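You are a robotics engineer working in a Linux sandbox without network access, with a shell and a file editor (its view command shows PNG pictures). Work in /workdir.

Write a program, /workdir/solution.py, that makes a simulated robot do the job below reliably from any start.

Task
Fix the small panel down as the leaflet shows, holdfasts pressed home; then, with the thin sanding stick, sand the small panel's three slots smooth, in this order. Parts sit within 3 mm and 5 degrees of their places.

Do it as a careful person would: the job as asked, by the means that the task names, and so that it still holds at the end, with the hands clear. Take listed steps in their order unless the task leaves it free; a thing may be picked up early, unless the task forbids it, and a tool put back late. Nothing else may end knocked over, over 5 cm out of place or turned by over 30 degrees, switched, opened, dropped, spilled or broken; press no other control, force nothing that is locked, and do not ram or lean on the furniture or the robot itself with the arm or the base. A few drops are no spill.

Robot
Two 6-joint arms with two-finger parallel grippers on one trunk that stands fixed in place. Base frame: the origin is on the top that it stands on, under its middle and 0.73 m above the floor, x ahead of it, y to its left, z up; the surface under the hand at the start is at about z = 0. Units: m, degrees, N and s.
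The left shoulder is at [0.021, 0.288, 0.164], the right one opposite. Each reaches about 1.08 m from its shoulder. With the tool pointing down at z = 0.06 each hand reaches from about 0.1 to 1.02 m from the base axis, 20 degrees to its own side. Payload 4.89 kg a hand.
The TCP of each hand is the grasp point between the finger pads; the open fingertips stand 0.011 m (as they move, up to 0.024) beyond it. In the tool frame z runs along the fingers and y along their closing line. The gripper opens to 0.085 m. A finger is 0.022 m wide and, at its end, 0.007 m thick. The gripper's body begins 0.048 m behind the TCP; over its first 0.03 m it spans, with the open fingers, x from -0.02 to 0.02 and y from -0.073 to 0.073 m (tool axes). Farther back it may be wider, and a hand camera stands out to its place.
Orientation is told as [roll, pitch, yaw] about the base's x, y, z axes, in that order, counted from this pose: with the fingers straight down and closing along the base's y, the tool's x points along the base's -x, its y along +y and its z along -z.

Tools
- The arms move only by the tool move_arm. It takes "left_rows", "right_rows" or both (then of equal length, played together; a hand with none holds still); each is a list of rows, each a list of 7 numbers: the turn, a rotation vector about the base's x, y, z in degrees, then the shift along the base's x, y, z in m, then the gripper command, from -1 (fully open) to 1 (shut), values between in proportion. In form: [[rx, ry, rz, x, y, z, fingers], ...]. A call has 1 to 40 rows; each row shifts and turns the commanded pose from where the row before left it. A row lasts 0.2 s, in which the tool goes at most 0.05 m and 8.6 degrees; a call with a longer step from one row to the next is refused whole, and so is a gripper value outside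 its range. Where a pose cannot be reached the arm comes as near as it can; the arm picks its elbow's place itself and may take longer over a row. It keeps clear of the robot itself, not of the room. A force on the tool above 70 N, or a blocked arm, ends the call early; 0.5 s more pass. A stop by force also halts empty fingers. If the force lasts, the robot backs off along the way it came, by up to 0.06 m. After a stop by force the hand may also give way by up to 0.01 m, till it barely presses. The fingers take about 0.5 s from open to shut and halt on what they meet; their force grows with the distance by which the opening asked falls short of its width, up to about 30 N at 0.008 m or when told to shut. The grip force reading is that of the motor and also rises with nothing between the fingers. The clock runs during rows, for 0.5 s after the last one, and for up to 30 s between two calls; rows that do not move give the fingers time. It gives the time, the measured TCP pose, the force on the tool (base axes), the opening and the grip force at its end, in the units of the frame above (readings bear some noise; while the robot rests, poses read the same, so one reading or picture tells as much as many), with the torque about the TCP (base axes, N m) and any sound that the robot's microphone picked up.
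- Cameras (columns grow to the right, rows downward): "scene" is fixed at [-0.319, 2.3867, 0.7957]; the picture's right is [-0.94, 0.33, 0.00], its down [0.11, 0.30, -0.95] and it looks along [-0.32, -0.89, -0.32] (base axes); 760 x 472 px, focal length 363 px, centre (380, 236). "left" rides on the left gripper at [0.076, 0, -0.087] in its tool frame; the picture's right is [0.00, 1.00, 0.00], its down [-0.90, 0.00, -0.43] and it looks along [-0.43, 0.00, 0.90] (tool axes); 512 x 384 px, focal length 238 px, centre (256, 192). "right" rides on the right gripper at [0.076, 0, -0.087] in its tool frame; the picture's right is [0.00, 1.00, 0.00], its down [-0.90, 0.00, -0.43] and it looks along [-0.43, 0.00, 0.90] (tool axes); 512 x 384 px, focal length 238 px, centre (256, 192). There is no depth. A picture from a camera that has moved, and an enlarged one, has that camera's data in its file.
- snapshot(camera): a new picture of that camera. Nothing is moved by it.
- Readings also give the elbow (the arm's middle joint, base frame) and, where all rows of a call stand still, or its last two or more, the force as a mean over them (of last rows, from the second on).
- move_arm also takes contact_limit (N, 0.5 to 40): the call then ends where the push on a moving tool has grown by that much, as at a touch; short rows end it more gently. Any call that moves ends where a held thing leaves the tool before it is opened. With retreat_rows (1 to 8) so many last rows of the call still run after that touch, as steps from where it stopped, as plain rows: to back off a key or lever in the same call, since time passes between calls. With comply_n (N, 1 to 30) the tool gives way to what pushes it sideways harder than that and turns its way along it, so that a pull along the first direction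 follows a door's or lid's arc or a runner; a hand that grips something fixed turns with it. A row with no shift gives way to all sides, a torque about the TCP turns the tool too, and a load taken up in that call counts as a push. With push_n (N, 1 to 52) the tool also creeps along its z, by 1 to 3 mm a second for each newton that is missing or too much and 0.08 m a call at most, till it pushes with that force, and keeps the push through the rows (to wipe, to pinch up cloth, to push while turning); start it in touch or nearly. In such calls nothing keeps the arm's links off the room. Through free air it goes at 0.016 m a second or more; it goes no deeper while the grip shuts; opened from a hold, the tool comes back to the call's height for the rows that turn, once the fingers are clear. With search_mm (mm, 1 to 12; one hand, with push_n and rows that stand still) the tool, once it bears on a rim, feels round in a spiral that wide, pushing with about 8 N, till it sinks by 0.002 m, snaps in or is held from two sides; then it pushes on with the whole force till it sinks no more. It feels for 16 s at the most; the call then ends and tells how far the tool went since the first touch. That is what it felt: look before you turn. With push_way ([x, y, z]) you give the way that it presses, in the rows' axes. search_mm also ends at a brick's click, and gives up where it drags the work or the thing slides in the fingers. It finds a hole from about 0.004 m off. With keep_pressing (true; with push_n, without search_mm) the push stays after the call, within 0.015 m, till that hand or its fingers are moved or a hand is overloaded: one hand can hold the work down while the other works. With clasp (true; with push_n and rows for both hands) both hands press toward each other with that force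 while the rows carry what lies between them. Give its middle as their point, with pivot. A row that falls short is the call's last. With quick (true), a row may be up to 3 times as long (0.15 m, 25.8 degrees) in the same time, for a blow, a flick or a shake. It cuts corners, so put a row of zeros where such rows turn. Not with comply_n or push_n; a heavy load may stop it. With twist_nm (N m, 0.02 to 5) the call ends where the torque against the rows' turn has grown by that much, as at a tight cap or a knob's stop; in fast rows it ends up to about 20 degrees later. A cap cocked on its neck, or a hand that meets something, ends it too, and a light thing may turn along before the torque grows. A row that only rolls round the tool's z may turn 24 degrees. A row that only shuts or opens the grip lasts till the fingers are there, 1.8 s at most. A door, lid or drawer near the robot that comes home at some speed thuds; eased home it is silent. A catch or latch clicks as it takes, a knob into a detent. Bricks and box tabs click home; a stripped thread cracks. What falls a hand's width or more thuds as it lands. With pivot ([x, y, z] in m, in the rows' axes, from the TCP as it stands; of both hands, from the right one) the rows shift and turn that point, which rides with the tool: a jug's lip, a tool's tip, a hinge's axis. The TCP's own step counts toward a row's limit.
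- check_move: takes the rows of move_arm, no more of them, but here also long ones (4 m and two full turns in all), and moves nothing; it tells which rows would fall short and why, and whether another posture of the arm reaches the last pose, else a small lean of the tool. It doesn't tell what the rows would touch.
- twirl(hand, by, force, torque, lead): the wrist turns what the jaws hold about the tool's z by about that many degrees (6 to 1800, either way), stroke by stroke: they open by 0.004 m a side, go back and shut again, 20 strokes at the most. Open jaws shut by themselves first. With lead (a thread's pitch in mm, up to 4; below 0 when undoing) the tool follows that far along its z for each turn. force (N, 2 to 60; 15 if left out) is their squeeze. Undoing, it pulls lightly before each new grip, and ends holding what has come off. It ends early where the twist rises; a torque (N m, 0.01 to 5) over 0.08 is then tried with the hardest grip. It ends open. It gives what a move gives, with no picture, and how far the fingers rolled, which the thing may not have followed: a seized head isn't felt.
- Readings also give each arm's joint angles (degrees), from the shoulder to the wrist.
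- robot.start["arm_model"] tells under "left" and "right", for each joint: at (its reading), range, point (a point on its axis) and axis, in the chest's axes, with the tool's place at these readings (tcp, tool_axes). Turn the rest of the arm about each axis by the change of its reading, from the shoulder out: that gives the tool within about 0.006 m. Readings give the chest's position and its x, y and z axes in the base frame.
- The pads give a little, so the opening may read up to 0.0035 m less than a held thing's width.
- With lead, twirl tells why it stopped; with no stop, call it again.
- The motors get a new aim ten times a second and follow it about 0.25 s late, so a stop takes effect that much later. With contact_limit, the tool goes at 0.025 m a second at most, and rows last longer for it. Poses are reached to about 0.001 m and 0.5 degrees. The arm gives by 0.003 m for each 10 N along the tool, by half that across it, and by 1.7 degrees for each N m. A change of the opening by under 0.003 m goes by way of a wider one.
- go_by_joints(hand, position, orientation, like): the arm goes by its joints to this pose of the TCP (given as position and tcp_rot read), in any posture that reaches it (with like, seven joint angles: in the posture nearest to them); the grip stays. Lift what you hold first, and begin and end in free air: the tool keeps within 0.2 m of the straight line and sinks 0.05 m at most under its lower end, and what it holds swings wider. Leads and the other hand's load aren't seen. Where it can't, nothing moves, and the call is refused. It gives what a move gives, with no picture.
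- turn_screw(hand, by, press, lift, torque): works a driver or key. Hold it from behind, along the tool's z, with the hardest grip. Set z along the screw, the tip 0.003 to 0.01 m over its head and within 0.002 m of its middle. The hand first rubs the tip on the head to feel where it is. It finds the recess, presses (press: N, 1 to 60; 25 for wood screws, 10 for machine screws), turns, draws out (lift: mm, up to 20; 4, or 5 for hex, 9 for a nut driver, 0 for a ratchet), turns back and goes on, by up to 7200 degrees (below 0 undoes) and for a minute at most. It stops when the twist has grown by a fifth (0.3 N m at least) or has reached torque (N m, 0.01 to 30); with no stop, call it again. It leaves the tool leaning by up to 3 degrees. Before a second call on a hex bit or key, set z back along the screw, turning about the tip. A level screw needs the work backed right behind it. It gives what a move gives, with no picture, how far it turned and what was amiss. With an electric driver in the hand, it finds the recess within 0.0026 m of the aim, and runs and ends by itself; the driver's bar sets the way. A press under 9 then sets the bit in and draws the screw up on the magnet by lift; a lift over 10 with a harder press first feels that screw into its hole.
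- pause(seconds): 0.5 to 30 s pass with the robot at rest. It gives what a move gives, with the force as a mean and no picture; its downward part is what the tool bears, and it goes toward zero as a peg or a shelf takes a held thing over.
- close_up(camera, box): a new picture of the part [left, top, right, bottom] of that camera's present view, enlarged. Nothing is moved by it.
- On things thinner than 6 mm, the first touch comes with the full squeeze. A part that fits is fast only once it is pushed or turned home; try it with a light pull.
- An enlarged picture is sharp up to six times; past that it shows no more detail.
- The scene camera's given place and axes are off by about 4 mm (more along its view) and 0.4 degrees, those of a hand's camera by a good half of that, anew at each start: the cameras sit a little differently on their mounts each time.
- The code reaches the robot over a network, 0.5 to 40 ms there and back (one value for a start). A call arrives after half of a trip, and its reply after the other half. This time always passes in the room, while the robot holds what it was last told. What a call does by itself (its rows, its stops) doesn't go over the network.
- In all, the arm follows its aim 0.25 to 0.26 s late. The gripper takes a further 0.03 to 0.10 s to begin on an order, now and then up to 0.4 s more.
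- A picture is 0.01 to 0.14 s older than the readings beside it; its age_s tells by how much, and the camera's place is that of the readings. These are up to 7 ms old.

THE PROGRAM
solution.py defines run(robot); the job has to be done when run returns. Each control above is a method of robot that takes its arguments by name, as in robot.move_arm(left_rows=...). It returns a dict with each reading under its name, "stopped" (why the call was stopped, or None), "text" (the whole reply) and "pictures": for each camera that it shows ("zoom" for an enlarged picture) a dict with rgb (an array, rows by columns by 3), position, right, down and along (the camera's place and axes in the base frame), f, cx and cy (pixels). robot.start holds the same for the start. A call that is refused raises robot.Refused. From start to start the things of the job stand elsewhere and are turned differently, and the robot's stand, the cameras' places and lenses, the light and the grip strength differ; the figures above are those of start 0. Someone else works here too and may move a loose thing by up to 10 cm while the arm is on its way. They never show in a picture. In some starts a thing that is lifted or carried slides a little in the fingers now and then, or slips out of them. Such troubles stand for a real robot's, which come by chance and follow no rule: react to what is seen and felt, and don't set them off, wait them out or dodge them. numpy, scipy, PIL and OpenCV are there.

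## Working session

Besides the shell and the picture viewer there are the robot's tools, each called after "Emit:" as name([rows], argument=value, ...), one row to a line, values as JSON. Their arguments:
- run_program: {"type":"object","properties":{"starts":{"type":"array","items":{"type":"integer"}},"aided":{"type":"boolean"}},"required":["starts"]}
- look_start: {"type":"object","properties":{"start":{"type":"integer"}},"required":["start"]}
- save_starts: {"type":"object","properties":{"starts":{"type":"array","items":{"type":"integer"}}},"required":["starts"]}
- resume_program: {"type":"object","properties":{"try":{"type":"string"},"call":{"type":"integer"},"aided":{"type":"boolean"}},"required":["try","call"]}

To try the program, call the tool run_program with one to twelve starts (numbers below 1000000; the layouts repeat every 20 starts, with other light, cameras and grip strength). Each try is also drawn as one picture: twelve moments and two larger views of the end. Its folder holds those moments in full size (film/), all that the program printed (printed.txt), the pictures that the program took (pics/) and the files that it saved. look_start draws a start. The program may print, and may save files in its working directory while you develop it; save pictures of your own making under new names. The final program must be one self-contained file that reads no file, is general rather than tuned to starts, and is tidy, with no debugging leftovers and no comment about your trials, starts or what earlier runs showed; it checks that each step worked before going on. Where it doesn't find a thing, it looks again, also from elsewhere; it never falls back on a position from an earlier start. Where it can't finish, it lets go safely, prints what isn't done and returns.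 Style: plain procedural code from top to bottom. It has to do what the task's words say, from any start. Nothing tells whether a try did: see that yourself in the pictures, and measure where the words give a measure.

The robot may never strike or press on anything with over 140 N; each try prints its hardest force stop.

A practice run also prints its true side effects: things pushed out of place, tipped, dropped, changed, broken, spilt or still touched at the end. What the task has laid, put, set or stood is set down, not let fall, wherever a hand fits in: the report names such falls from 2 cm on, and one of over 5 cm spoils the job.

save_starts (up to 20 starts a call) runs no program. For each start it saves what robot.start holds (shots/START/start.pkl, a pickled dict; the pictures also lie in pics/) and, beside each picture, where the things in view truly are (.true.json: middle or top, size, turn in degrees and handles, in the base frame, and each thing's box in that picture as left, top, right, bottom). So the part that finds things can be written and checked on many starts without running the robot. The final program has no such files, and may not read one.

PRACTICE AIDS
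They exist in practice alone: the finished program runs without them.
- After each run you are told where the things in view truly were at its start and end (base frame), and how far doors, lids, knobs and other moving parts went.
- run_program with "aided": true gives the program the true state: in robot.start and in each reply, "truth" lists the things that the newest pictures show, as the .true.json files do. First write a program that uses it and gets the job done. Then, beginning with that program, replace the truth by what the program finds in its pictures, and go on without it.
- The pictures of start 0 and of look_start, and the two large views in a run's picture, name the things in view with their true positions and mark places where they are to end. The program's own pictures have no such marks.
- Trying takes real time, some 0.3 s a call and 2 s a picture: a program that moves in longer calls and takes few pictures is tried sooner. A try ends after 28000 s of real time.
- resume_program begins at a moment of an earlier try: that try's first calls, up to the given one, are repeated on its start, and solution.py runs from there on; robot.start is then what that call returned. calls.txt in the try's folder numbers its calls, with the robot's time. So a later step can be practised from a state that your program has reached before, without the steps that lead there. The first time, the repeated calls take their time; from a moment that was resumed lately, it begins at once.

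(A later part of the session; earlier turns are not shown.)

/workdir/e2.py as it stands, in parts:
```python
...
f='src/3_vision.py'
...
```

Emit:
run_program(starts=[304,305,306,307,308,309,310,311,312,316,317,318])

```text
start 304: the program ran to its end; ended at 810 s after 514 calls; force stops 0; side effects: none; picture: runs/030_start304/film.png
truly, at the start (base frame, m): bearer block middle [0.169, -0.223, 0.032], turned 87.0 degrees; bearer block middle [0.24, -0.318, 0.032], turned -94.0 degrees; small panel middle [0.299, 0.369, 0.01], turned -12.0 degrees; holdfast middle [0.38, -0.146, 0.034], turned 10.0 degrees; holdfast middle [0.376, -0.431, 0.009], turned 5.0 degrees; thin sanding stick middle [0.556, -0.254, 0.108], turned 38.0 degrees; tool stand middle [0.511, -0.315, 0.025], turned -117.0 degrees; leaflet middle [0.65, 0.027, 0.133], turned -86.0 degrees
truly, at the end (base frame, m): bearer block middle [0.315, -0.112, 0.057], turned -90.0 degrees; bearer block middle [0.315, 0.106, 0.057], turned 90.0 degrees; small panel middle [0.316, -0.002, 0.085], turned -90.0 degrees; holdfast middle [0.394, -0.102, 0.067], turned -90.0 degrees; holdfast middle [0.394, 0.096, 0.067], turned -91.0 degrees; thin sanding stick middle [0.555, -0.253, 0.108], turned 105.0 degrees; tool stand middle [0.511, -0.315, 0.025], turned -116.0 degrees
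The panel is fixed down, its slots are smooth and the stick is back in its stand.

start 305: the program ran to its end; ended at 947 s after 582 calls; force stops 0; side effects: none; picture: runs/030_start305/film.png
truly, at the start (base frame, m): bearer block middle [0.173, -0.287, 0.032], turned 54.0 degrees; small panel middle [0.439, 0.471, 0.01], turned 83.0 degrees; holdfast middle [0.507, 0.069, 0.009], turned 164.0 degrees; holdfast middle [0.568, -0.309, 0.009], turned 6.0 degrees; thin sanding stick middle [0.458, -0.148, 0.108], turned 65.0 degrees; tool stand middle [0.446, -0.224, 0.025], turned -90.0 degrees; leaflet middle [0.63, 0.058, 0.133], turned -86.0 degrees
truly, at the end (base frame, m): bearer block middle [0.315, 0.206, 0.057], turned 90.0 degrees; bearer block middle [0.315, -0.012, 0.057], turned -90.0 degrees; small panel middle [0.316, 0.098, 0.085], turned -90.0 degrees; holdfast middle [0.394, -0.002, 0.067], turned -90.0 degrees; holdfast middle [0.394, 0.196, 0.067], turned -89.0 degrees; thin sanding stick middle [0.458, -0.147, 0.108], turned -68.0 degrees
Trying again, because the right hand did not get through: stopped in row 10 (right hand): the held thing left the tool; the commanded pose is now the measured one.
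Trying again, because the fingers touched something on their way to the panel.
The panel is fixed down, its slots are smooth and the stick is back in its stand.

start 306: the program ran to its end; ended at 771 s after 493 calls; force stops 0; side effects: none; picture: runs/030_start306/film.png
truly, at the start (base frame, m): bearer block middle [0.14, -0.205, 0.032], turned -124.0 degrees; bearer block middle [0.268, -0.431, 0.032], turned -60.0 degrees; small panel middle [0.384, 0.376, 0.01], turned 110.0 degrees; holdfast middle [0.627, -0.196, 0.009], turned -167.0 degrees; holdfast middle [0.388, -0.436, 0.009], turned 130.0 degrees; thin sanding stick middle [0.467, -0.233, 0.108], turned -94.0 degrees; leaflet middle [0.652, 0.122, 0.133], turned -94.0 degrees; tool stand middle [0.455, -0.308, 0.025], turned -90.0 degrees
truly, at the end (base frame, m): bearer block middle [0.315, -0.112, 0.057], turned -90.0 degrees; bearer block middle [0.315, 0.106, 0.057], turned 90.0 degrees; small panel middle [0.316, -0.002, 0.085], turned 90.0 degrees; holdfast middle [0.394, 0.096, 0.067], turned -89.0 degrees; holdfast middle [0.394, -0.102, 0.067], turned -89.0 degrees; thin sanding stick middle [0.467, -0.232, 0.108], turned -80.0 degrees; tool stand middle [0.455, -0.307, 0.025], turned -90.0 degrees
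The panel is fixed down, its slots are smooth and the stick is back in its stand.

start 307: the program ran to its end; ended at 931 s after 587 calls; force stops 0; side effects: none; picture: runs/030_start307/film.png
truly, at the start (base frame, m): bearer block middle [0.155, -0.052, 0.032], turned -168.0 degrees; bearer block middle [0.29, -0.38, 0.032], turned 80.0 degrees; small panel middle [0.333, 0.469, 0.01], turned -47.0 degrees; holdfast middle [0.432, 0.083, 0.034], turned 120.0 degrees; holdfast middle [0.601, -0.209, 0.009], turned -10.0 degrees; thin sanding stick middle [0.453, -0.107, 0.108], turned 67.0 degrees; leaflet middle [0.675, 0.179, 0.133], turned -91.0 degrees; leaflet middle [0.644, -0.725, 0.133], turned -90.0 degrees; tool stand middle [0.444, -0.182, 0.025], turned -88.0 degrees
truly, at the end (base frame, m): bearer block middle [0.315, 0.206, 0.057], turned 90.0 degrees; bearer block middle [0.315, -0.012, 0.057], turned -90.0 degrees; small panel middle [0.316, 0.098, 0.085], turned -90.0 degrees; holdfast middle [0.394, 0.196, 0.067], turned -90.0 degrees; holdfast middle [0.394, -0.002, 0.067], turned -91.0 degrees; thin sanding stick middle [0.453, -0.107, 0.108], turned 12.0 degrees
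Trying again, because the holdfast has slipped out of the fingers.
Trying again, because the right hand did not get through: stopped in row 10 (right hand): the held thing left the tool; the commanded pose is now the measured one.
The panel is fixed down, its slots are smooth and the stick is back in its stand.

start 308: the program ran to its end; ended at 943 s after 578 calls; force stops 0; side effects: none; picture: runs/030_start308/film.png
truly, at the start (base frame, m): bearer block middle [0.166, -0.276, 0.032], turned -138.0 degrees; small panel middle [0.293, 0.386, 0.01], turned -8.0 degrees; holdfast middle [0.577, -0.15, 0.009], turned 21.0 degrees; holdfast middle [0.4, -0.13, 0.009], turned 84.0 degrees; thin sanding stick middle [0.506, -0.178, 0.108], turned -9.0 degrees; leaflet middle [0.615, 0.236, 0.133], turned -87.0 degrees; tool stand middle [0.464, -0.241, 0.025], turned -115.0 degrees; leaflet middle [0.644, -0.725, 0.133], turned -90.0 degrees
truly, at the end (base frame, m): bearer block middle [0.315, 0.206, 0.057], turned 90.0 degrees; bearer block middle [0.315, -0.012, 0.057], turned -90.0 degrees; small panel middle [0.316, 0.098, 0.085], turned -90.0 degrees; holdfast middle [0.394, -0.002, 0.067], turned -90.0 degrees; holdfast middle [0.394, 0.196, 0.067], turned -90.0 degrees; thin sanding stick middle [0.506, -0.177, 0.108], turned 106.0 degrees; tool stand middle [0.464, -0.241, 0.025], turned -115.0 degrees
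The panel is fixed down, its slots are smooth and the stick is back in its stand.

start 309: the program ran to its end; ended at 1172 s after 765 calls; force stops 0; side effects: none; picture: runs/030_start309/film.png
truly, at the start (base frame, m): bearer block middle [0.262, -0.27, 0.032], turned -88.0 degrees; bearer block middle [0.3, -0.457, 0.032], turned 114.0 degrees; small panel middle [0.261, 0.356, 0.01], turned 74.0 degrees; holdfast middle [0.576, -0.316, 0.009], turned -159.0 degrees; holdfast middle [0.464, -0.485, 0.009], turned -95.0 degrees; thin sanding stick middle [0.467, -0.233, 0.108], turned 65.0 degrees; leaflet middle [0.621, 0.034, 0.133], turned -99.0 degrees; tool stand middle [0.455, -0.308, 0.025], turned -90.0 degrees
truly, at the end (base frame, m): bearer block middle [0.315, -0.112, 0.057], turned -90.0 degrees; bearer block middle [0.315, 0.106, 0.057], turned 90.0 degrees; small panel middle [0.316, -0.002, 0.085], turned -90.0 degrees; holdfast middle [0.394, 0.096, 0.067], turned -91.0 degrees; holdfast middle [0.394, -0.102, 0.067], turned -90.0 degrees; thin sanding stick middle [0.467, -0.233, 0.108], turned 16.0 degrees; tool stand middle [0.455, -0.308, 0.025], turned -90.0 degrees
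Trying again, because the fingers touched something on their way to the block.
Trying again, because the right hand did not get through: stopped in row 8 (right hand): the held thing left the tool; the commanded pose is now the measured one.
Trying again, because the left hand did not get through: stopped in row 11 (left hand): the held thing left the tool; the commanded pose is now the measured one.
Trying again, because the right hand did not get through: stopped in row 13 (right hand): the held thing left the tool; the commanded pose is now the measured one.
Trying again, because the right hand did not get through: stopped in row 8 (right hand): the held thing left the tool; the commanded pose is now the measured one.
The panel is fixed down, its slots are smooth and the stick is back in its stand.

start 310: the program ran to its end; ended at 800 s after 502 calls; force stops 0; side effects: none; picture: runs/030_start310/film.png
truly, at the start (base frame, m): bearer block middle [0.219, -0.103, 0.032], turned -89.0 degrees; bearer block middle [0.261, -0.331, 0.032], turned 164.0 degrees; small panel middle [0.374, 0.492, 0.01], turned 71.0 degrees; holdfast middle [0.456, -0.41, 0.009], turned 158.0 degrees; holdfast middle [0.604, -0.216, 0.009], turned -134.0 degrees; thin sanding stick middle [0.454, -0.154, 0.108], turned 64.0 degrees; leaflet middle [0.663, 0.164, 0.133], turned -92.0 degrees; tool stand middle [0.441, -0.229, 0.025], turned -91.0 degrees; leaflet middle [0.644, -0.725, 0.133], turned -90.0 degrees
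truly, at the end (base frame, m): bearer block middle [0.315, 0.206, 0.057], turned 90.0 degrees; bearer block middle [0.315, -0.012, 0.057], turned -90.0 degrees; small panel middle [0.316, 0.098, 0.085], turned -90.0 degrees; holdfast middle [0.394, 0.196, 0.067], turned -90.0 degrees; holdfast middle [0.394, -0.002, 0.067], turned -91.0 degrees; thin sanding stick middle [0.454, -0.155, 0.108], turned 47.0 degrees
The panel is fixed down, its slots are smooth and the stick is back in its stand.

start 311: the program ran to its end; ended at 833 s after 516 calls; force stops 0; side effects: none; picture: runs/030_start311/film.png
truly, at the start (base frame, m): bearer block middle [0.312, -0.361, 0.032], turned -84.0 degrees; bearer block middle [0.355, -0.483, 0.032], turned -99.0 degrees; small panel middle [0.27, 0.248, 0.01], turned 173.0 degrees; holdfast middle [0.52, -0.128, 0.009], turned -38.0 degrees; holdfast middle [0.371, -0.309, 0.013], turned 95.0 degrees; thin sanding stick middle [0.517, -0.33, 0.108], turned 64.0 degrees; tool stand middle [0.504, -0.405, 0.025], turned -91.0 degrees; leaflet middle [0.675, -0.077, 0.133], turned -90.0 degrees
truly, at the end (base frame, m): bearer block middle [0.315, -0.212, 0.057], turned -90.0 degrees; bearer block middle [0.315, 0.006, 0.057], turned 90.0 degrees; small panel middle [0.316, -0.102, 0.085], turned 90.0 degrees; holdfast middle [0.394, -0.202, 0.067], turned -90.0 degrees; holdfast middle [0.394, -0.004, 0.067], turned -90.0 degrees; thin sanding stick middle [0.516, -0.33, 0.108], turned -78.0 degrees; tool stand middle [0.504, -0.405, 0.025], turned -91.0 degrees; bobbin middle [0.437, 0.635, 0.01], turned -85.0 degrees; bobbin middle [0.348, 0.635, 0.01], turned -88.0 degrees; bobbin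 middle [0.259, 0.635, 0.01], turned -91.0 degrees
The panel is fixed down, its slots are smooth and the stick is back in its stand.

start 312: the program ran to its end; ended at 851 s after 510 calls; force stops 0; side effects: none; picture: runs/030_start312/film.png
truly, at the start (base frame, m): bearer block middle [0.086, -0.132, 0.032], turned -122.0 degrees; bearer block middle [0.367, -0.322, 0.032], turned -170.0 degrees; small panel middle [0.326, 0.324, 0.01], turned -31.0 degrees; holdfast middle [0.228, -0.42, 0.009], turned -3.0 degrees; holdfast middle [0.396, -0.486, 0.009], turned -70.0 degrees; thin sanding stick middle [0.564, -0.23, 0.108], turned 52.0 degrees; leaflet middle [0.631, 0.106, 0.133], turned -86.0 degrees; tool stand middle [0.536, -0.3, 0.025], turned -103.0 degrees; leaflet middle [0.644, -0.825, 0.133], turned -90.0 degrees
truly, at the end (base frame, m): bearer block middle [0.315, -0.112, 0.057], turned -90.0 degrees; bearer block middle [0.315, 0.106, 0.057], turned 90.0 degrees; small panel middle [0.316, -0.002, 0.085], turned -90.0 degrees; holdfast middle [0.394, -0.102, 0.067], turned -90.0 degrees; holdfast middle [0.394, 0.097, 0.067], turned -91.0 degrees; thin sanding stick middle [0.564, -0.23, 0.108], turned 24.0 degrees; tool stand middle [0.536, -0.3, 0.025], turned -103.0 degrees
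The panel is fixed down, its slots are smooth and the stick is back in its stand.

start 316: the program ran to its end; ended at 1002 s after 627 calls; force stops 0; side effects: none; picture: runs/030_start316/film.png
truly, at the start (base frame, m): bearer block middle [0.205, -0.19, 0.032], turned -82.0 degrees; bearer block middle [0.278, -0.341, 0.032], turned 18.0 degrees; small panel middle [0.333, 0.407, 0.01], turned 105.0 degrees; holdfast middle [0.448, 0.001, 0.009], turned -127.0 degrees; holdfast middle [0.515, -0.389, 0.009], turned -88.0 degrees; thin sanding stick middle [0.403, -0.171, 0.108], turned 67.0 degrees; leaflet middle [0.622, 0.075, 0.133], turned -92.0 degrees; tool stand middle [0.394, -0.246, 0.025], turned -88.0 degrees; leaflet middle [0.594, -0.775, 0.133], turned -90.0 degrees
truly, at the end (base frame, m): bearer block middle [0.265, 0.156, 0.057], turned 90.0 degrees; bearer block middle [0.265, -0.062, 0.057], turned -90.0 degrees; small panel middle [0.266, 0.048, 0.085], turned 90.0 degrees; holdfast middle [0.344, -0.052, 0.067], turned -90.0 degrees; holdfast middle [0.344, 0.146, 0.067], turned -90.0 degrees; thin sanding stick middle [0.403, -0.171, 0.108], turned -37.0 degrees; tool stand middle [0.394, -0.246, 0.025], turned -88.0 degrees
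Trying again, because the left hand did not get through: stopped in row 25 (left hand): the held thing left the tool; the commanded pose is now the measured one.
Trying again, because the left hand did not get through: stopped in row 8 (left hand): the held thing left the tool; the commanded pose is now the measured one.
Trying again, because the right hand was stopped: stopped in row 8 (right hand): the held thing left the tool; the commanded pose is now the measured one.
The panel is fixed down, its slots are smooth and the stick is back in its stand.

start 317: the program ran to its end; ended at 905 s after 589 calls; force stops 0; side effects: none; picture: runs/030_start317/film.png
truly, at the start (base frame, m): small panel middle [0.349, 0.395, 0.01], turned 165.0 degrees; holdfast middle [0.5, -0.033, 0.009], turned -149.0 degrees; holdfast middle [0.639, -0.122, 0.009], turned 4.0 degrees; thin sanding stick middle [0.455, -0.163, 0.108], turned 64.0 degrees; leaflet middle [0.67, 0.195, 0.133], turned -89.0 degrees; tool stand middle [0.442, -0.238, 0.025], turned -91.0 degrees
truly, at the end (base frame, m): bearer block middle [0.315, 0.206, 0.057], turned 90.0 degrees; bearer block middle [0.315, -0.012, 0.057], turned -90.0 degrees; small panel middle [0.316, 0.098, 0.085], turned 90.0 degrees; holdfast middle [0.394, -0.002, 0.067], turned -90.0 degrees; holdfast middle [0.394, 0.196, 0.067], turned -89.0 degrees; thin sanding stick middle [0.455, -0.163, 0.108], turned -150.0 degrees; tool stand middle [0.442, -0.238, 0.025], turned -91.0 degrees
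Trying again, because the left hand did not get through: stopped in row 21 (left hand): the held thing left the tool; the commanded pose is now the measured one.
Trying again, because the fingers touched something on their way to the holdfast.
The panel is fixed down, its slots are smooth and the stick is back in its stand.

start 318: the program ran to its end; ended at 760 s after 473 calls; force stops 0; side effects: none; picture: runs/030_start318/film.png
truly, at the start (base frame, m): bearer block middle [0.38, -0.114, 0.032], turned -90.0 degrees; bearer block middle [0.115, -0.199, 0.032], turned 35.0 degrees; small panel middle [0.343, 0.414, 0.01], turned -23.0 degrees; holdfast middle [0.323, -0.223, 0.009], turned 102.0 degrees; holdfast middle [0.568, -0.313, 0.009], turned 117.0 degrees; thin sanding stick middle [0.563, -0.122, 0.108], turned -51.0 degrees; leaflet middle [0.656, 0.241, 0.133], turned -89.0 degrees; tool stand middle [0.553, -0.197, 0.025], turned -89.0 degrees; leaflet middle [0.644, -0.725, 0.133], turned -90.0 degrees
truly, at the end (base frame, m): bearer block middle [0.315, 0.206, 0.057], turned 90.0 degrees; bearer block middle [0.315, -0.012, 0.057], turned -90.0 degrees; small panel middle [0.316, 0.098, 0.085], turned -90.0 degrees; holdfast middle [0.394, 0.196, 0.067], turned -89.0 degrees; holdfast middle [0.394, -0.002, 0.067], turned -90.0 degrees; thin sanding stick middle [0.563, -0.121, 0.108], turned -133.0 degrees
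The panel is fixed down, its slots are smooth and the stick is back in its stand.
```

```bash
cd /workdir; ls runs/030_start309 runs/030_start309/film; ls runs/030_start309/pics | tail -14; head -20 runs/030_start309/calls.txt; grep -n -i "left the tool" -B3 runs/030_start309/calls.txt | head -30
```

```text
runs/030_start309:
calls.txt
film
film.png
pics
printed.txt
solution.py

runs/030_start309/film:
00_0s.png
01_46s.png
02_99s.png
03_146s.png
04_214s.png
05_276s.png
06_392s.png
07_484s.png
08_678s.png
09_943s.png
10_1052s.png
11_1172s.png
804_zoom.json
804_zoom.png
805_zoom.json
805_zoom.png
806_zoom.json
806_zoom.png
811_zoom.json
811_zoom.png
812_zoom.json
812_zoom.png
813_zoom.json
813_zoom.png
814_zoom.json
814_zoom.png
1 1.0 s move_arm
2 1.9 s move_arm
3 3.2 s move_arm
4 4.6 s move_arm
5 4.6 s check_move
6 6.2 s move_arm
7 6.2 s check_move
8 10.2 s move_arm
9 10.2 s snapshot
10 10.3 s check_move
11 13.3 s move_arm
12 13.3 s snapshot
13 13.4 s check_move
14 16.0 s move_arm
15 16.0 s snapshot
16 16.1 s check_move
17 19.6 s move_arm
18 19.7 s check_move
19 21.4 s move_arm
20 21.5 s snapshot
```

View /workdir/runs/030_start309/film.png

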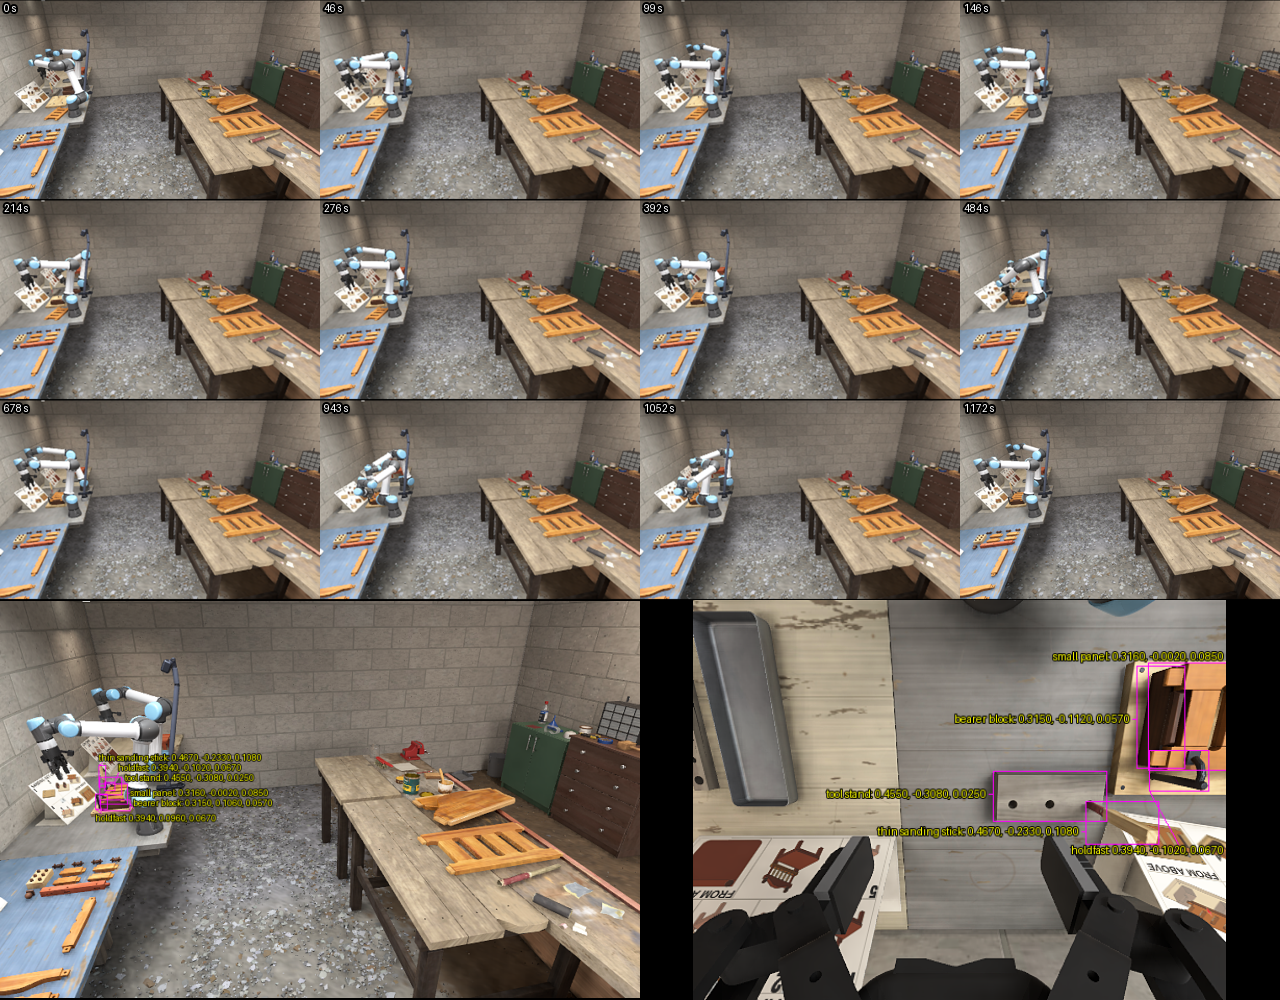

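```bash
cd /workdir && cat > t53.py <<'EOF'
import glob,cv2,sys,numpy as np
rows=[]
for d in sorted(glob.glob('runs/%s_*'%sys.argv[1]))[int(sys.argv[2]):int(sys.argv[3])]:
    fs=sorted(glob.glob(d+'/pics/*.png'),key=lambda f:int(f.split('/')[-1].split('_')[0]))[-8:]
    ims=[cv2.imread(f) for f in fs[1:4]+fs[5:8]]
    ims=[cv2.resize(i[int(i.shape[0]*.3):int(i.shape[0]*.7)],(300,90),interpolation=cv2.INTER_AREA) for i in ims]
    r=np.hstack(ims); cv2.putText(r,d[-3:],(2,14),0,0.5,(255,255,255),1); rows.append(r)
cv2.imwrite('v/a.png',np.vstack(rows))
EOF
python3 t53.py 030 0 12; cat runs/030_start309/printed.txt | cut -c1-200
```

```text
Trying again, because the fingers touched something on their way to the block.
Trying again, because the right hand did not get through: stopped in row 8 (right hand): the held thing left the tool; the commanded pose is now the measured one.
Trying again, because the left hand did not get through: stopped in row 11 (left hand): the held thing left the tool; the commanded pose is now the measured one.
Trying again, because the right hand did not get through: stopped in row 13 (right hand): the held thing left the tool; the commanded pose is now the measured one.
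Trying again, because the right hand did not get through: stopped in row 8 (right hand): the held thing left the tool; the commanded pose is now the measured one.
The panel is fixed down, its slots are smooth and the stick is back in its stand.
```

View /workdir/v/a.png

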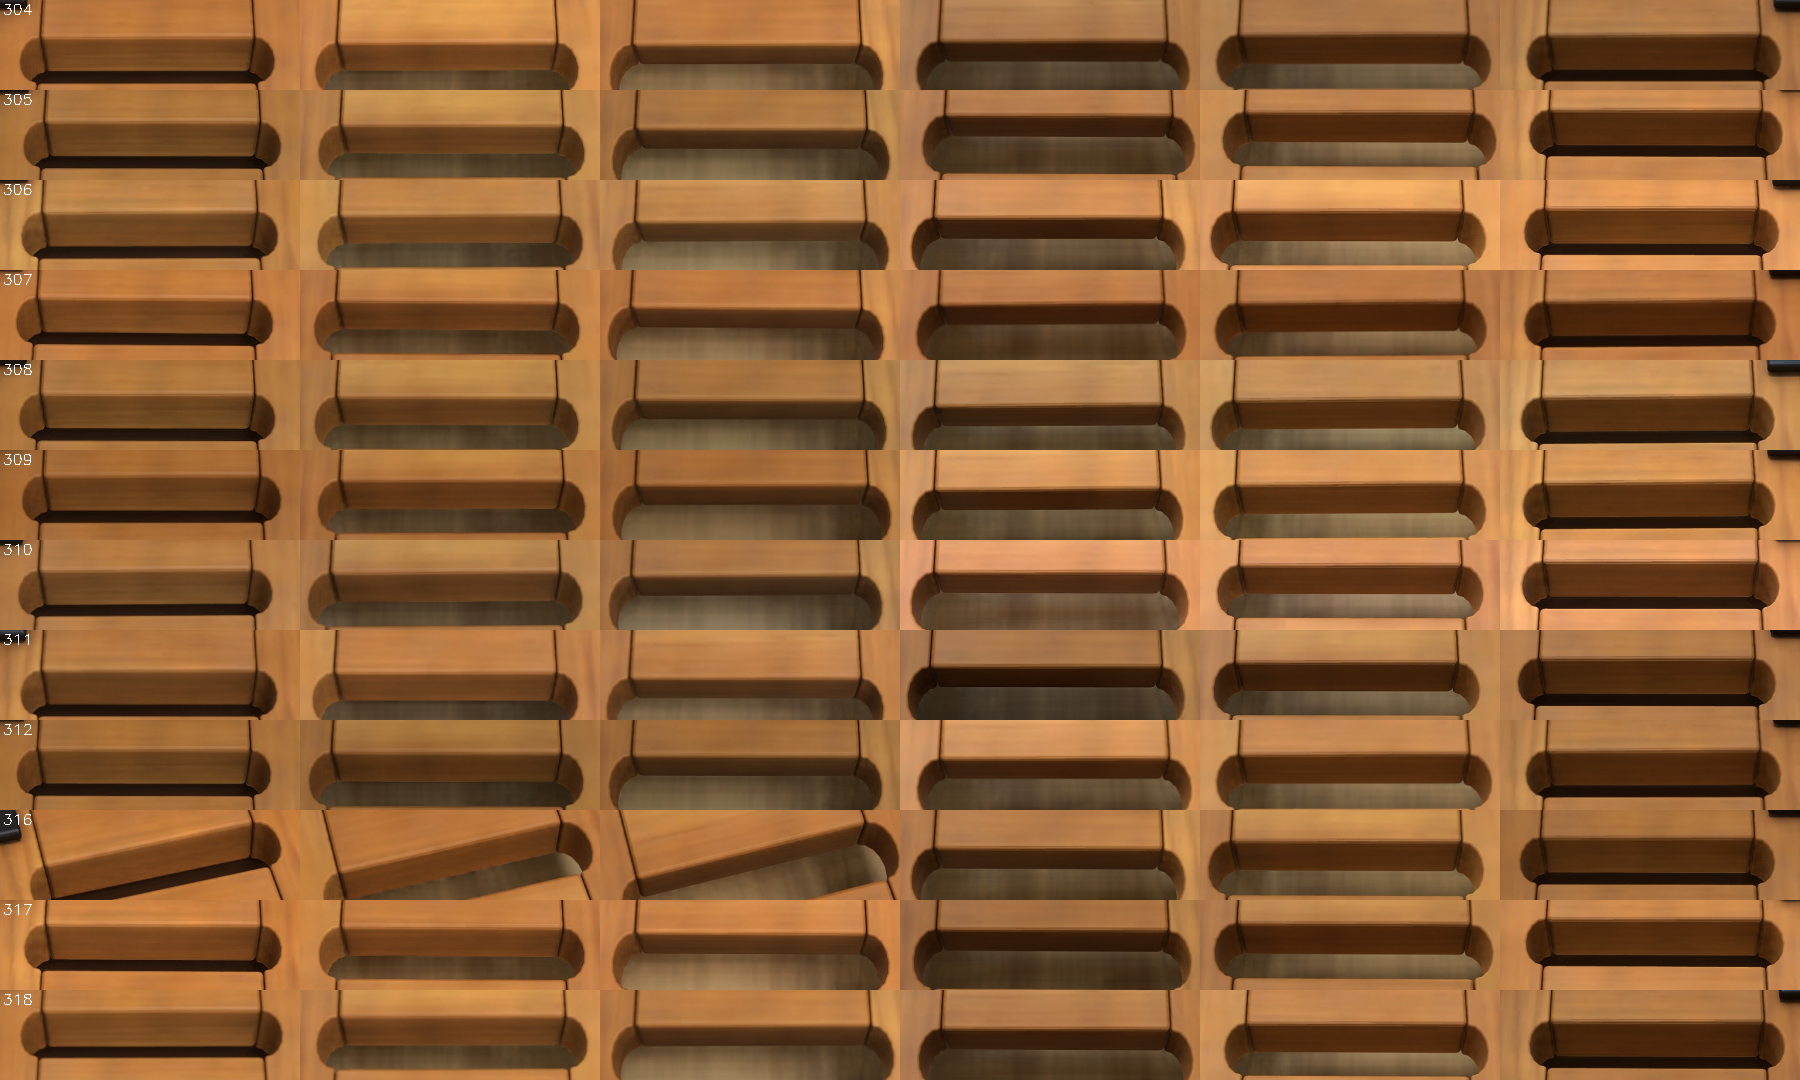

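Emit:
run_program(starts=[300,301,302,303,313,314,315,319,48211,305127,612905,907352])

```text
start 300: the program ran to its end; ended at 833 s after 521 calls; force stops 0; side effects: none; picture: runs/031_start300/film.png
truly, at the start (base frame, m): bearer block middle [0.297, -0.23, 0.032], turned -91.0 degrees; small panel middle [0.271, 0.441, 0.01], turned -68.0 degrees; holdfast middle [0.539, -0.067, 0.009], turned 161.0 degrees; thin sanding stick middle [0.482, -0.165, 0.108], turned -132.0 degrees; leaflet middle [0.576, 0.24, 0.133], turned -95.0 degrees; tool stand middle [0.515, -0.233, 0.025], turned -55.0 degrees; leaflet middle [0.644, -0.725, 0.133], turned -90.0 degrees
truly, at the end (base frame, m): bearer block middle [0.315, 0.206, 0.057], turned 90.0 degrees; bearer block middle [0.315, -0.012, 0.057], turned -90.0 degrees; small panel middle [0.316, 0.098, 0.085], turned -90.0 degrees; holdfast middle [0.394, -0.002, 0.067], turned -90.0 degrees; holdfast middle [0.394, 0.196, 0.067], turned -90.0 degrees; thin sanding stick middle [0.483, -0.166, 0.108], turned 30.0 degrees; leaflet middle [0.576, 0.24, 0.133], turned -95.0 degrees
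Trying again, because the holdfast is not between the fingers.
The panel is fixed down, its slots are smooth and the stick is back in its stand.

start 301: the program ran to its end; ended at 760 s after 485 calls; force stops 0; side effects: none; picture: runs/031_start301/film.png
truly, at the start (base frame, m): bearer block middle [0.241, -0.136, 0.032], turned 98.0 degrees; bearer block middle [0.281, -0.227, 0.032], turned -93.0 degrees; small panel middle [0.283, 0.454, 0.01], turned 125.0 degrees; holdfast middle [0.496, 0.004, 0.009], turned -149.0 degrees; holdfast middle [0.313, -0.355, 0.009], turned 17.0 degrees; thin sanding stick middle [0.493, -0.142, 0.108], turned 82.0 degrees; leaflet middle [0.664, 0.137, 0.133], turned -90.0 degrees; tool stand middle [0.504, -0.217, 0.025], turned -72.0 degrees; leaflet middle [0.644, -0.725, 0.133], turned -90.0 degrees
truly, at the end (base frame, m): bearer block middle [0.315, -0.012, 0.057], turned -90.0 degrees; bearer block middle [0.315, 0.206, 0.057], turned 90.0 degrees; small panel middle [0.316, 0.098, 0.085], turned 90.0 degrees; holdfast middle [0.394, -0.002, 0.067], turned -90.0 degrees; holdfast middle [0.394, 0.196, 0.067], turned -90.0 degrees; thin sanding stick middle [0.493, -0.142, 0.108], turned 22.0 degrees
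The panel is fixed down, its slots are smooth and the stick is back in its stand.

start 302: the program ran to its end; ended at 802 s after 483 calls; force stops 0; side effects: none; picture: runs/031_start302/film.png
truly, at the start (base frame, m): bearer block middle [0.142, -0.259, 0.032], turned 112.0 degrees; small panel middle [0.3, 0.469, 0.01], turned 84.0 degrees; holdfast middle [0.473, -0.366, 0.009], turned 50.0 degrees; holdfast middle [0.576, -0.288, 0.009], turned -150.0 degrees; thin sanding stick middle [0.475, -0.152, 0.108], turned -131.0 degrees; leaflet middle [0.579, 0.191, 0.133], turned -83.0 degrees; tool stand middle [0.49, -0.226, 0.025], turned -70.0 degrees; leaflet middle [0.644, -0.725, 0.133], turned -90.0 degrees
truly, at the end (base frame, m): bearer block middle [0.315, 0.206, 0.057], turned 90.0 degrees; bearer block middle [0.315, -0.012, 0.057], turned -90.0 degrees; small panel middle [0.316, 0.098, 0.085], turned -90.0 degrees; holdfast middle [0.394, 0.196, 0.067], turned -90.0 degrees; holdfast middle [0.394, -0.001, 0.067], turned -91.0 degrees; thin sanding stick middle [0.475, -0.151, 0.108], turned -144.0 degrees
The panel is fixed down, its slots are smooth and the stick is back in its stand.

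start 303: the program ran to its end; ended at 771 s after 478 calls; force stops 0; side effects: none; picture: runs/031_start303/film.png
truly, at the start (base frame, m): bearer block middle [0.222, -0.11, 0.032], turned -84.0 degrees; bearer block middle [0.117, -0.264, 0.032], turned 104.0 degrees; small panel middle [0.296, 0.461, 0.01], turned -38.0 degrees; holdfast middle [0.531, -0.392, 0.009], turned 88.0 degrees; holdfast middle [0.308, -0.269, 0.009], turned -42.0 degrees; thin sanding stick middle [0.511, -0.108, 0.108], turned 56.0 degrees; leaflet middle [0.654, 0.162, 0.133], turned -85.0 degrees; leaflet middle [0.644, -0.725, 0.133], turned -90.0 degrees; tool stand middle [0.487, -0.18, 0.025], turned -99.0 degrees
truly, at the end (base frame, m): bearer block middle [0.315, 0.206, 0.057], turned 90.0 degrees; bearer block middle [0.315, -0.012, 0.057], turned -90.0 degrees; small panel middle [0.316, 0.098, 0.085], turned -90.0 degrees; holdfast middle [0.394, -0.002, 0.067], turned -90.0 degrees; holdfast middle [0.394, 0.196, 0.067], turned -90.0 degrees; thin sanding stick middle [0.51, -0.108, 0.108], turned 10.0 degrees
The panel is fixed down, its slots are smooth and the stick is back in its stand.

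start 313: the program ran to its end; ended at 766 s after 466 calls; force stops 0; side effects: none; picture: runs/031_start313/film.png
truly, at the start (base frame, m): bearer block middle [0.269, -0.283, 0.032], turned -97.0 degrees; bearer block middle [0.293, -0.373, 0.032], turned -87.0 degrees; small panel middle [0.348, 0.268, 0.01], turned 10.0 degrees; holdfast middle [0.32, -0.51, 0.009], turned 89.0 degrees; holdfast middle [0.559, -0.386, 0.009], turned 152.0 degrees; thin sanding stick middle [0.476, -0.277, 0.108], turned 58.0 degrees; leaflet middle [0.652, -0.028, 0.133], turned -90.0 degrees; tool stand middle [0.455, -0.35, 0.025], turned -97.0 degrees
truly, at the end (base frame, m): bearer block middle [0.315, 0.056, 0.057], turned 90.0 degrees; bearer block middle [0.315, -0.162, 0.057], turned -90.0 degrees; small panel middle [0.316, -0.052, 0.085], turned -90.0 degrees; holdfast middle [0.394, 0.046, 0.067], turned -90.0 degrees; holdfast middle [0.394, -0.152, 0.067], turned -91.0 degrees; thin sanding stick middle [0.476, -0.276, 0.108], turned 21.0 degrees; tool stand middle [0.455, -0.349, 0.025], turned -97.0 degrees; bobbin middle [0.437, 0.685, 0.01], turned -85.0 degrees; bobbin middle [0.348, 0.685, 0.01], turned -88.0 degrees
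The panel is fixed down, its slots are smooth and the stick is back in its stand.

start 314: the program ran to its end; ended at 866 s after 535 calls; force stops 0; side effects: none; picture: runs/031_start314/film.png
truly, at the start (base frame, m): bearer block middle [0.163, -0.148, 0.032], turned 83.0 degrees; bearer block middle [0.185, -0.249, 0.032], turned 75.0 degrees; small panel middle [0.313, 0.466, 0.01], turned 173.0 degrees; holdfast middle [0.563, -0.299, 0.009], turned 157.0 degrees; holdfast middle [0.501, -0.014, 0.009], turned -15.0 degrees; thin sanding stick middle [0.457, -0.18, 0.108], turned 56.0 degrees; leaflet middle [0.661, 0.194, 0.133], turned -91.0 degrees; leaflet middle [0.644, -0.725, 0.133], turned -90.0 degrees; tool stand middle [0.434, -0.252, 0.025], turned -99.0 degrees
truly, at the end (base frame, m): bearer block middle [0.315, -0.012, 0.057], turned -90.0 degrees; bearer block middle [0.315, 0.206, 0.057], turned 90.0 degrees; small panel middle [0.316, 0.098, 0.085], turned 90.0 degrees; holdfast middle [0.394, 0.196, 0.067], turned -90.0 degrees; holdfast middle [0.394, -0.002, 0.067], turned -90.0 degrees; thin sanding stick middle [0.476, -0.18, 0.108], turned -164.0 degrees; tool stand middle [0.444, -0.249, 0.025], turned -106.0 degrees
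Trying again, because the fingers touched something on their way to the block.
The panel is fixed down, its slots are smooth and the stick is back in its stand.

start 315: the program ran to its end; ended at 813 s after 518 calls; force stops 1, the hardest at 70 N; side effects: none; picture: runs/031_start315/film.png
truly, at the start (base frame, m): bearer block middle [0.292, -0.15, 0.032], turned -60.0 degrees; bearer block middle [0.123, -0.278, 0.032], turned -92.0 degrees; small panel middle [0.344, 0.464, 0.01], turned 156.0 degrees; holdfast middle [0.453, 0.073, 0.034], turned 73.0 degrees; holdfast middle [0.459, -0.403, 0.009], turned 68.0 degrees; thin sanding stick middle [0.522, -0.129, 0.108], turned 56.0 degrees; leaflet middle [0.663, 0.14, 0.133], turned -94.0 degrees; leaflet middle [0.644, -0.725, 0.133], turned -90.0 degrees; tool stand middle [0.498, -0.201, 0.025], turned -99.0 degrees
truly, at the end (base frame, m): bearer block middle [0.315, 0.206, 0.057], turned 90.0 degrees; bearer block middle [0.315, -0.012, 0.057], turned -90.0 degrees; small panel middle [0.316, 0.098, 0.085], turned 90.0 degrees; holdfast middle [0.394, 0.196, 0.067], turned -91.0 degrees; holdfast middle [0.394, -0.002, 0.067], turned -90.0 degrees; thin sanding stick middle [0.522, -0.128, 0.108], turned -164.0 degrees
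The panel is fixed down, its slots are smooth and the stick is back in its stand.

start 319: the program ran to its end; ended at 910 s after 565 calls; force stops 0; side effects: none; picture: runs/031_start319/film.png
truly, at the start (base frame, m): bearer block middle [0.258, -0.217, 0.032], turned -103.0 degrees; bearer block middle [0.2, -0.34, 0.032], turned 63.0 degrees; small panel middle [0.314, 0.327, 0.01], turned -162.0 degrees; holdfast middle [0.521, 0.034, 0.009], turned 9.0 degrees; holdfast middle [0.375, -0.45, 0.009], turned -30.0 degrees; thin sanding stick middle [0.555, -0.229, 0.108], turned 61.0 degrees; tool stand middle [0.538, -0.303, 0.025], turned -94.0 degrees; leaflet middle [0.664, 0.037, 0.133], turned -90.0 degrees
truly, at the end (base frame, m): bearer block middle [0.315, 0.106, 0.057], turned 90.0 degrees; bearer block middle [0.315, -0.112, 0.057], turned -90.0 degrees; small panel middle [0.316, -0.002, 0.085], turned 90.0 degrees; holdfast middle [0.394, -0.102, 0.067], turned -90.0 degrees; holdfast middle [0.394, 0.097, 0.067], turned -92.0 degrees; thin sanding stick middle [0.555, -0.228, 0.108], turned 79.0 degrees; tool stand middle [0.538, -0.302, 0.025], turned -94.0 degrees
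Trying again, because the block is not where it was.
Trying again, because the right hand did not get through: stopped in row 39 (right hand): the held thing left the tool; the commanded pose is now the measured one.
The panel is fixed down, its slots are smooth and the stick is back in its stand.

start 48211: the program ran to its end; ended at 821 s after 512 calls; force stops 0; side effects: none; picture: runs/031_start48211/film.png
truly, at the start (base frame, m): bearer block middle [0.312, -0.361, 0.032], turned -84.0 degrees; bearer block middle [0.356, -0.483, 0.032], turned -99.0 degrees; small panel middle [0.27, 0.248, 0.01], turned 173.0 degrees; holdfast middle [0.52, -0.128, 0.009], turned -38.0 degrees; holdfast middle [0.372, -0.309, 0.013], turned 95.0 degrees; thin sanding stick middle [0.517, -0.33, 0.108], turned 64.0 degrees; leaflet middle [0.675, -0.077, 0.133], turned -90.0 degrees; tool stand middle [0.504, -0.405, 0.025], turned -91.0 degrees; leaflet middle [0.644, -0.925, 0.133], turned -90.0 degrees
truly, at the end (base frame, m): bearer block middle [0.315, -0.212, 0.057], turned -90.0 degrees; bearer block middle [0.315, 0.006, 0.057], turned 90.0 degrees; small panel middle [0.316, -0.102, 0.085], turned 90.0 degrees; holdfast middle [0.394, -0.202, 0.067], turned -90.0 degrees; holdfast middle [0.394, -0.004, 0.067], turned -90.0 degrees; thin sanding stick middle [0.517, -0.329, 0.108], turned 50.0 degrees; tool stand middle [0.504, -0.404, 0.025], turned -91.0 degrees
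The panel is fixed down, its slots are smooth and the stick is back in its stand.

start 305127: the program ran to its end; ended at 859 s after 546 calls; force stops 0; side effects: none; picture: runs/031_start305127/film.png
truly, at the start (base frame, m): bearer block middle [0.155, -0.052, 0.032], turned -168.0 degrees; bearer block middle [0.29, -0.38, 0.032], turned 80.0 degrees; small panel middle [0.333, 0.469, 0.01], turned -47.0 degrees; holdfast middle [0.432, 0.083, 0.034], turned 120.0 degrees; holdfast middle [0.601, -0.209, 0.009], turned -10.0 degrees; thin sanding stick middle [0.453, -0.107, 0.108], turned 67.0 degrees; leaflet middle [0.675, 0.179, 0.133], turned -91.0 degrees; tool stand middle [0.444, -0.182, 0.025], turned -88.0 degrees
truly, at the end (base frame, m): bearer block middle [0.315, 0.206, 0.057], turned 90.0 degrees; bearer block middle [0.315, -0.012, 0.057], turned -90.0 degrees; small panel middle [0.316, 0.098, 0.085], turned -90.0 degrees; holdfast middle [0.394, 0.196, 0.067], turned -90.0 degrees; holdfast middle [0.394, -0.002, 0.067], turned -90.0 degrees; thin sanding stick middle [0.455, -0.107, 0.108], turned -162.0 degrees
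Trying again, because the block is not where it was.
The panel is fixed down, its slots are smooth and the stick is back in its stand.

start 612905: the program ran to its end; ended at 850 s after 501 calls; force stops 0; side effects: none; picture: runs/031_start612905/film.png
truly, at the start (base frame, m): bearer block middle [0.281, -0.125, 0.032], turned -92.0 degrees; bearer block middle [0.173, -0.287, 0.032], turned 54.0 degrees; small panel middle [0.439, 0.471, 0.01], turned 83.0 degrees; holdfast middle [0.507, 0.069, 0.009], turned 164.0 degrees; holdfast middle [0.568, -0.309, 0.009], turned 6.0 degrees; thin sanding stick middle [0.458, -0.149, 0.108], turned 65.0 degrees; leaflet middle [0.63, 0.058, 0.133], turned -86.0 degrees; tool stand middle [0.446, -0.224, 0.025], turned -90.0 degrees
truly, at the end (base frame, m): bearer block middle [0.315, 0.206, 0.057], turned 90.0 degrees; bearer block middle [0.315, -0.012, 0.057], turned -90.0 degrees; small panel middle [0.316, 0.098, 0.085], turned -90.0 degrees; holdfast middle [0.394, -0.002, 0.067], turned -91.0 degrees; holdfast middle [0.394, 0.196, 0.067], turned -90.0 degrees; thin sanding stick middle [0.457, -0.149, 0.108], turned 50.0 degrees
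The panel is fixed down, its slots are smooth and the stick is back in its stand.

start 907352: the program ran to its end; ended at 1307 s after 868 calls; force stops 0; side effects: none; picture: runs/031_start907352/film.png
truly, at the start (base frame, m): bearer block middle [0.086, -0.132, 0.032], turned -122.0 degrees; bearer block middle [0.367, -0.322, 0.032], turned -170.0 degrees; small panel middle [0.326, 0.324, 0.01], turned -31.0 degrees; holdfast middle [0.228, -0.42, 0.009], turned -3.0 degrees; holdfast middle [0.396, -0.486, 0.009], turned -70.0 degrees; thin sanding stick middle [0.564, -0.23, 0.108], turned 52.0 degrees; leaflet middle [0.631, 0.106, 0.133], turned -86.0 degrees; leaflet middle [0.644, -0.825, 0.133], turned -90.0 degrees; tool stand middle [0.536, -0.3, 0.025], turned -103.0 degrees
truly, at the end (base frame, m): bearer block middle [0.315, -0.112, 0.057], turned -90.0 degrees; bearer block middle [0.315, 0.106, 0.057], turned 90.0 degrees; small panel middle [0.316, -0.002, 0.085], turned -90.0 degrees; holdfast middle [0.394, -0.103, 0.067], turned -86.0 degrees; holdfast middle [0.394, 0.096, 0.067], turned -90.0 degrees; thin sanding stick middle [0.565, -0.23, 0.108], turned 0.0 degrees; tool stand middle [0.536, -0.3, 0.025], turned -103.0 degrees
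Trying again, because the fingers touched something on their way to the holdfast.
Trying again, because the left hand has no free way.
Trying again, because the left hand cannot reach that far.
Trying again, because the left hand has no free way.
Trying again, because the holdfast has slipped out of the fingers.
Trying again, because the left hand did not get through: stopped in row 14 (left hand): the held thing left the tool; the commanded pose is now the measured one.
The panel is fixed down, its slots are smooth and the stick is back in its stand.
```

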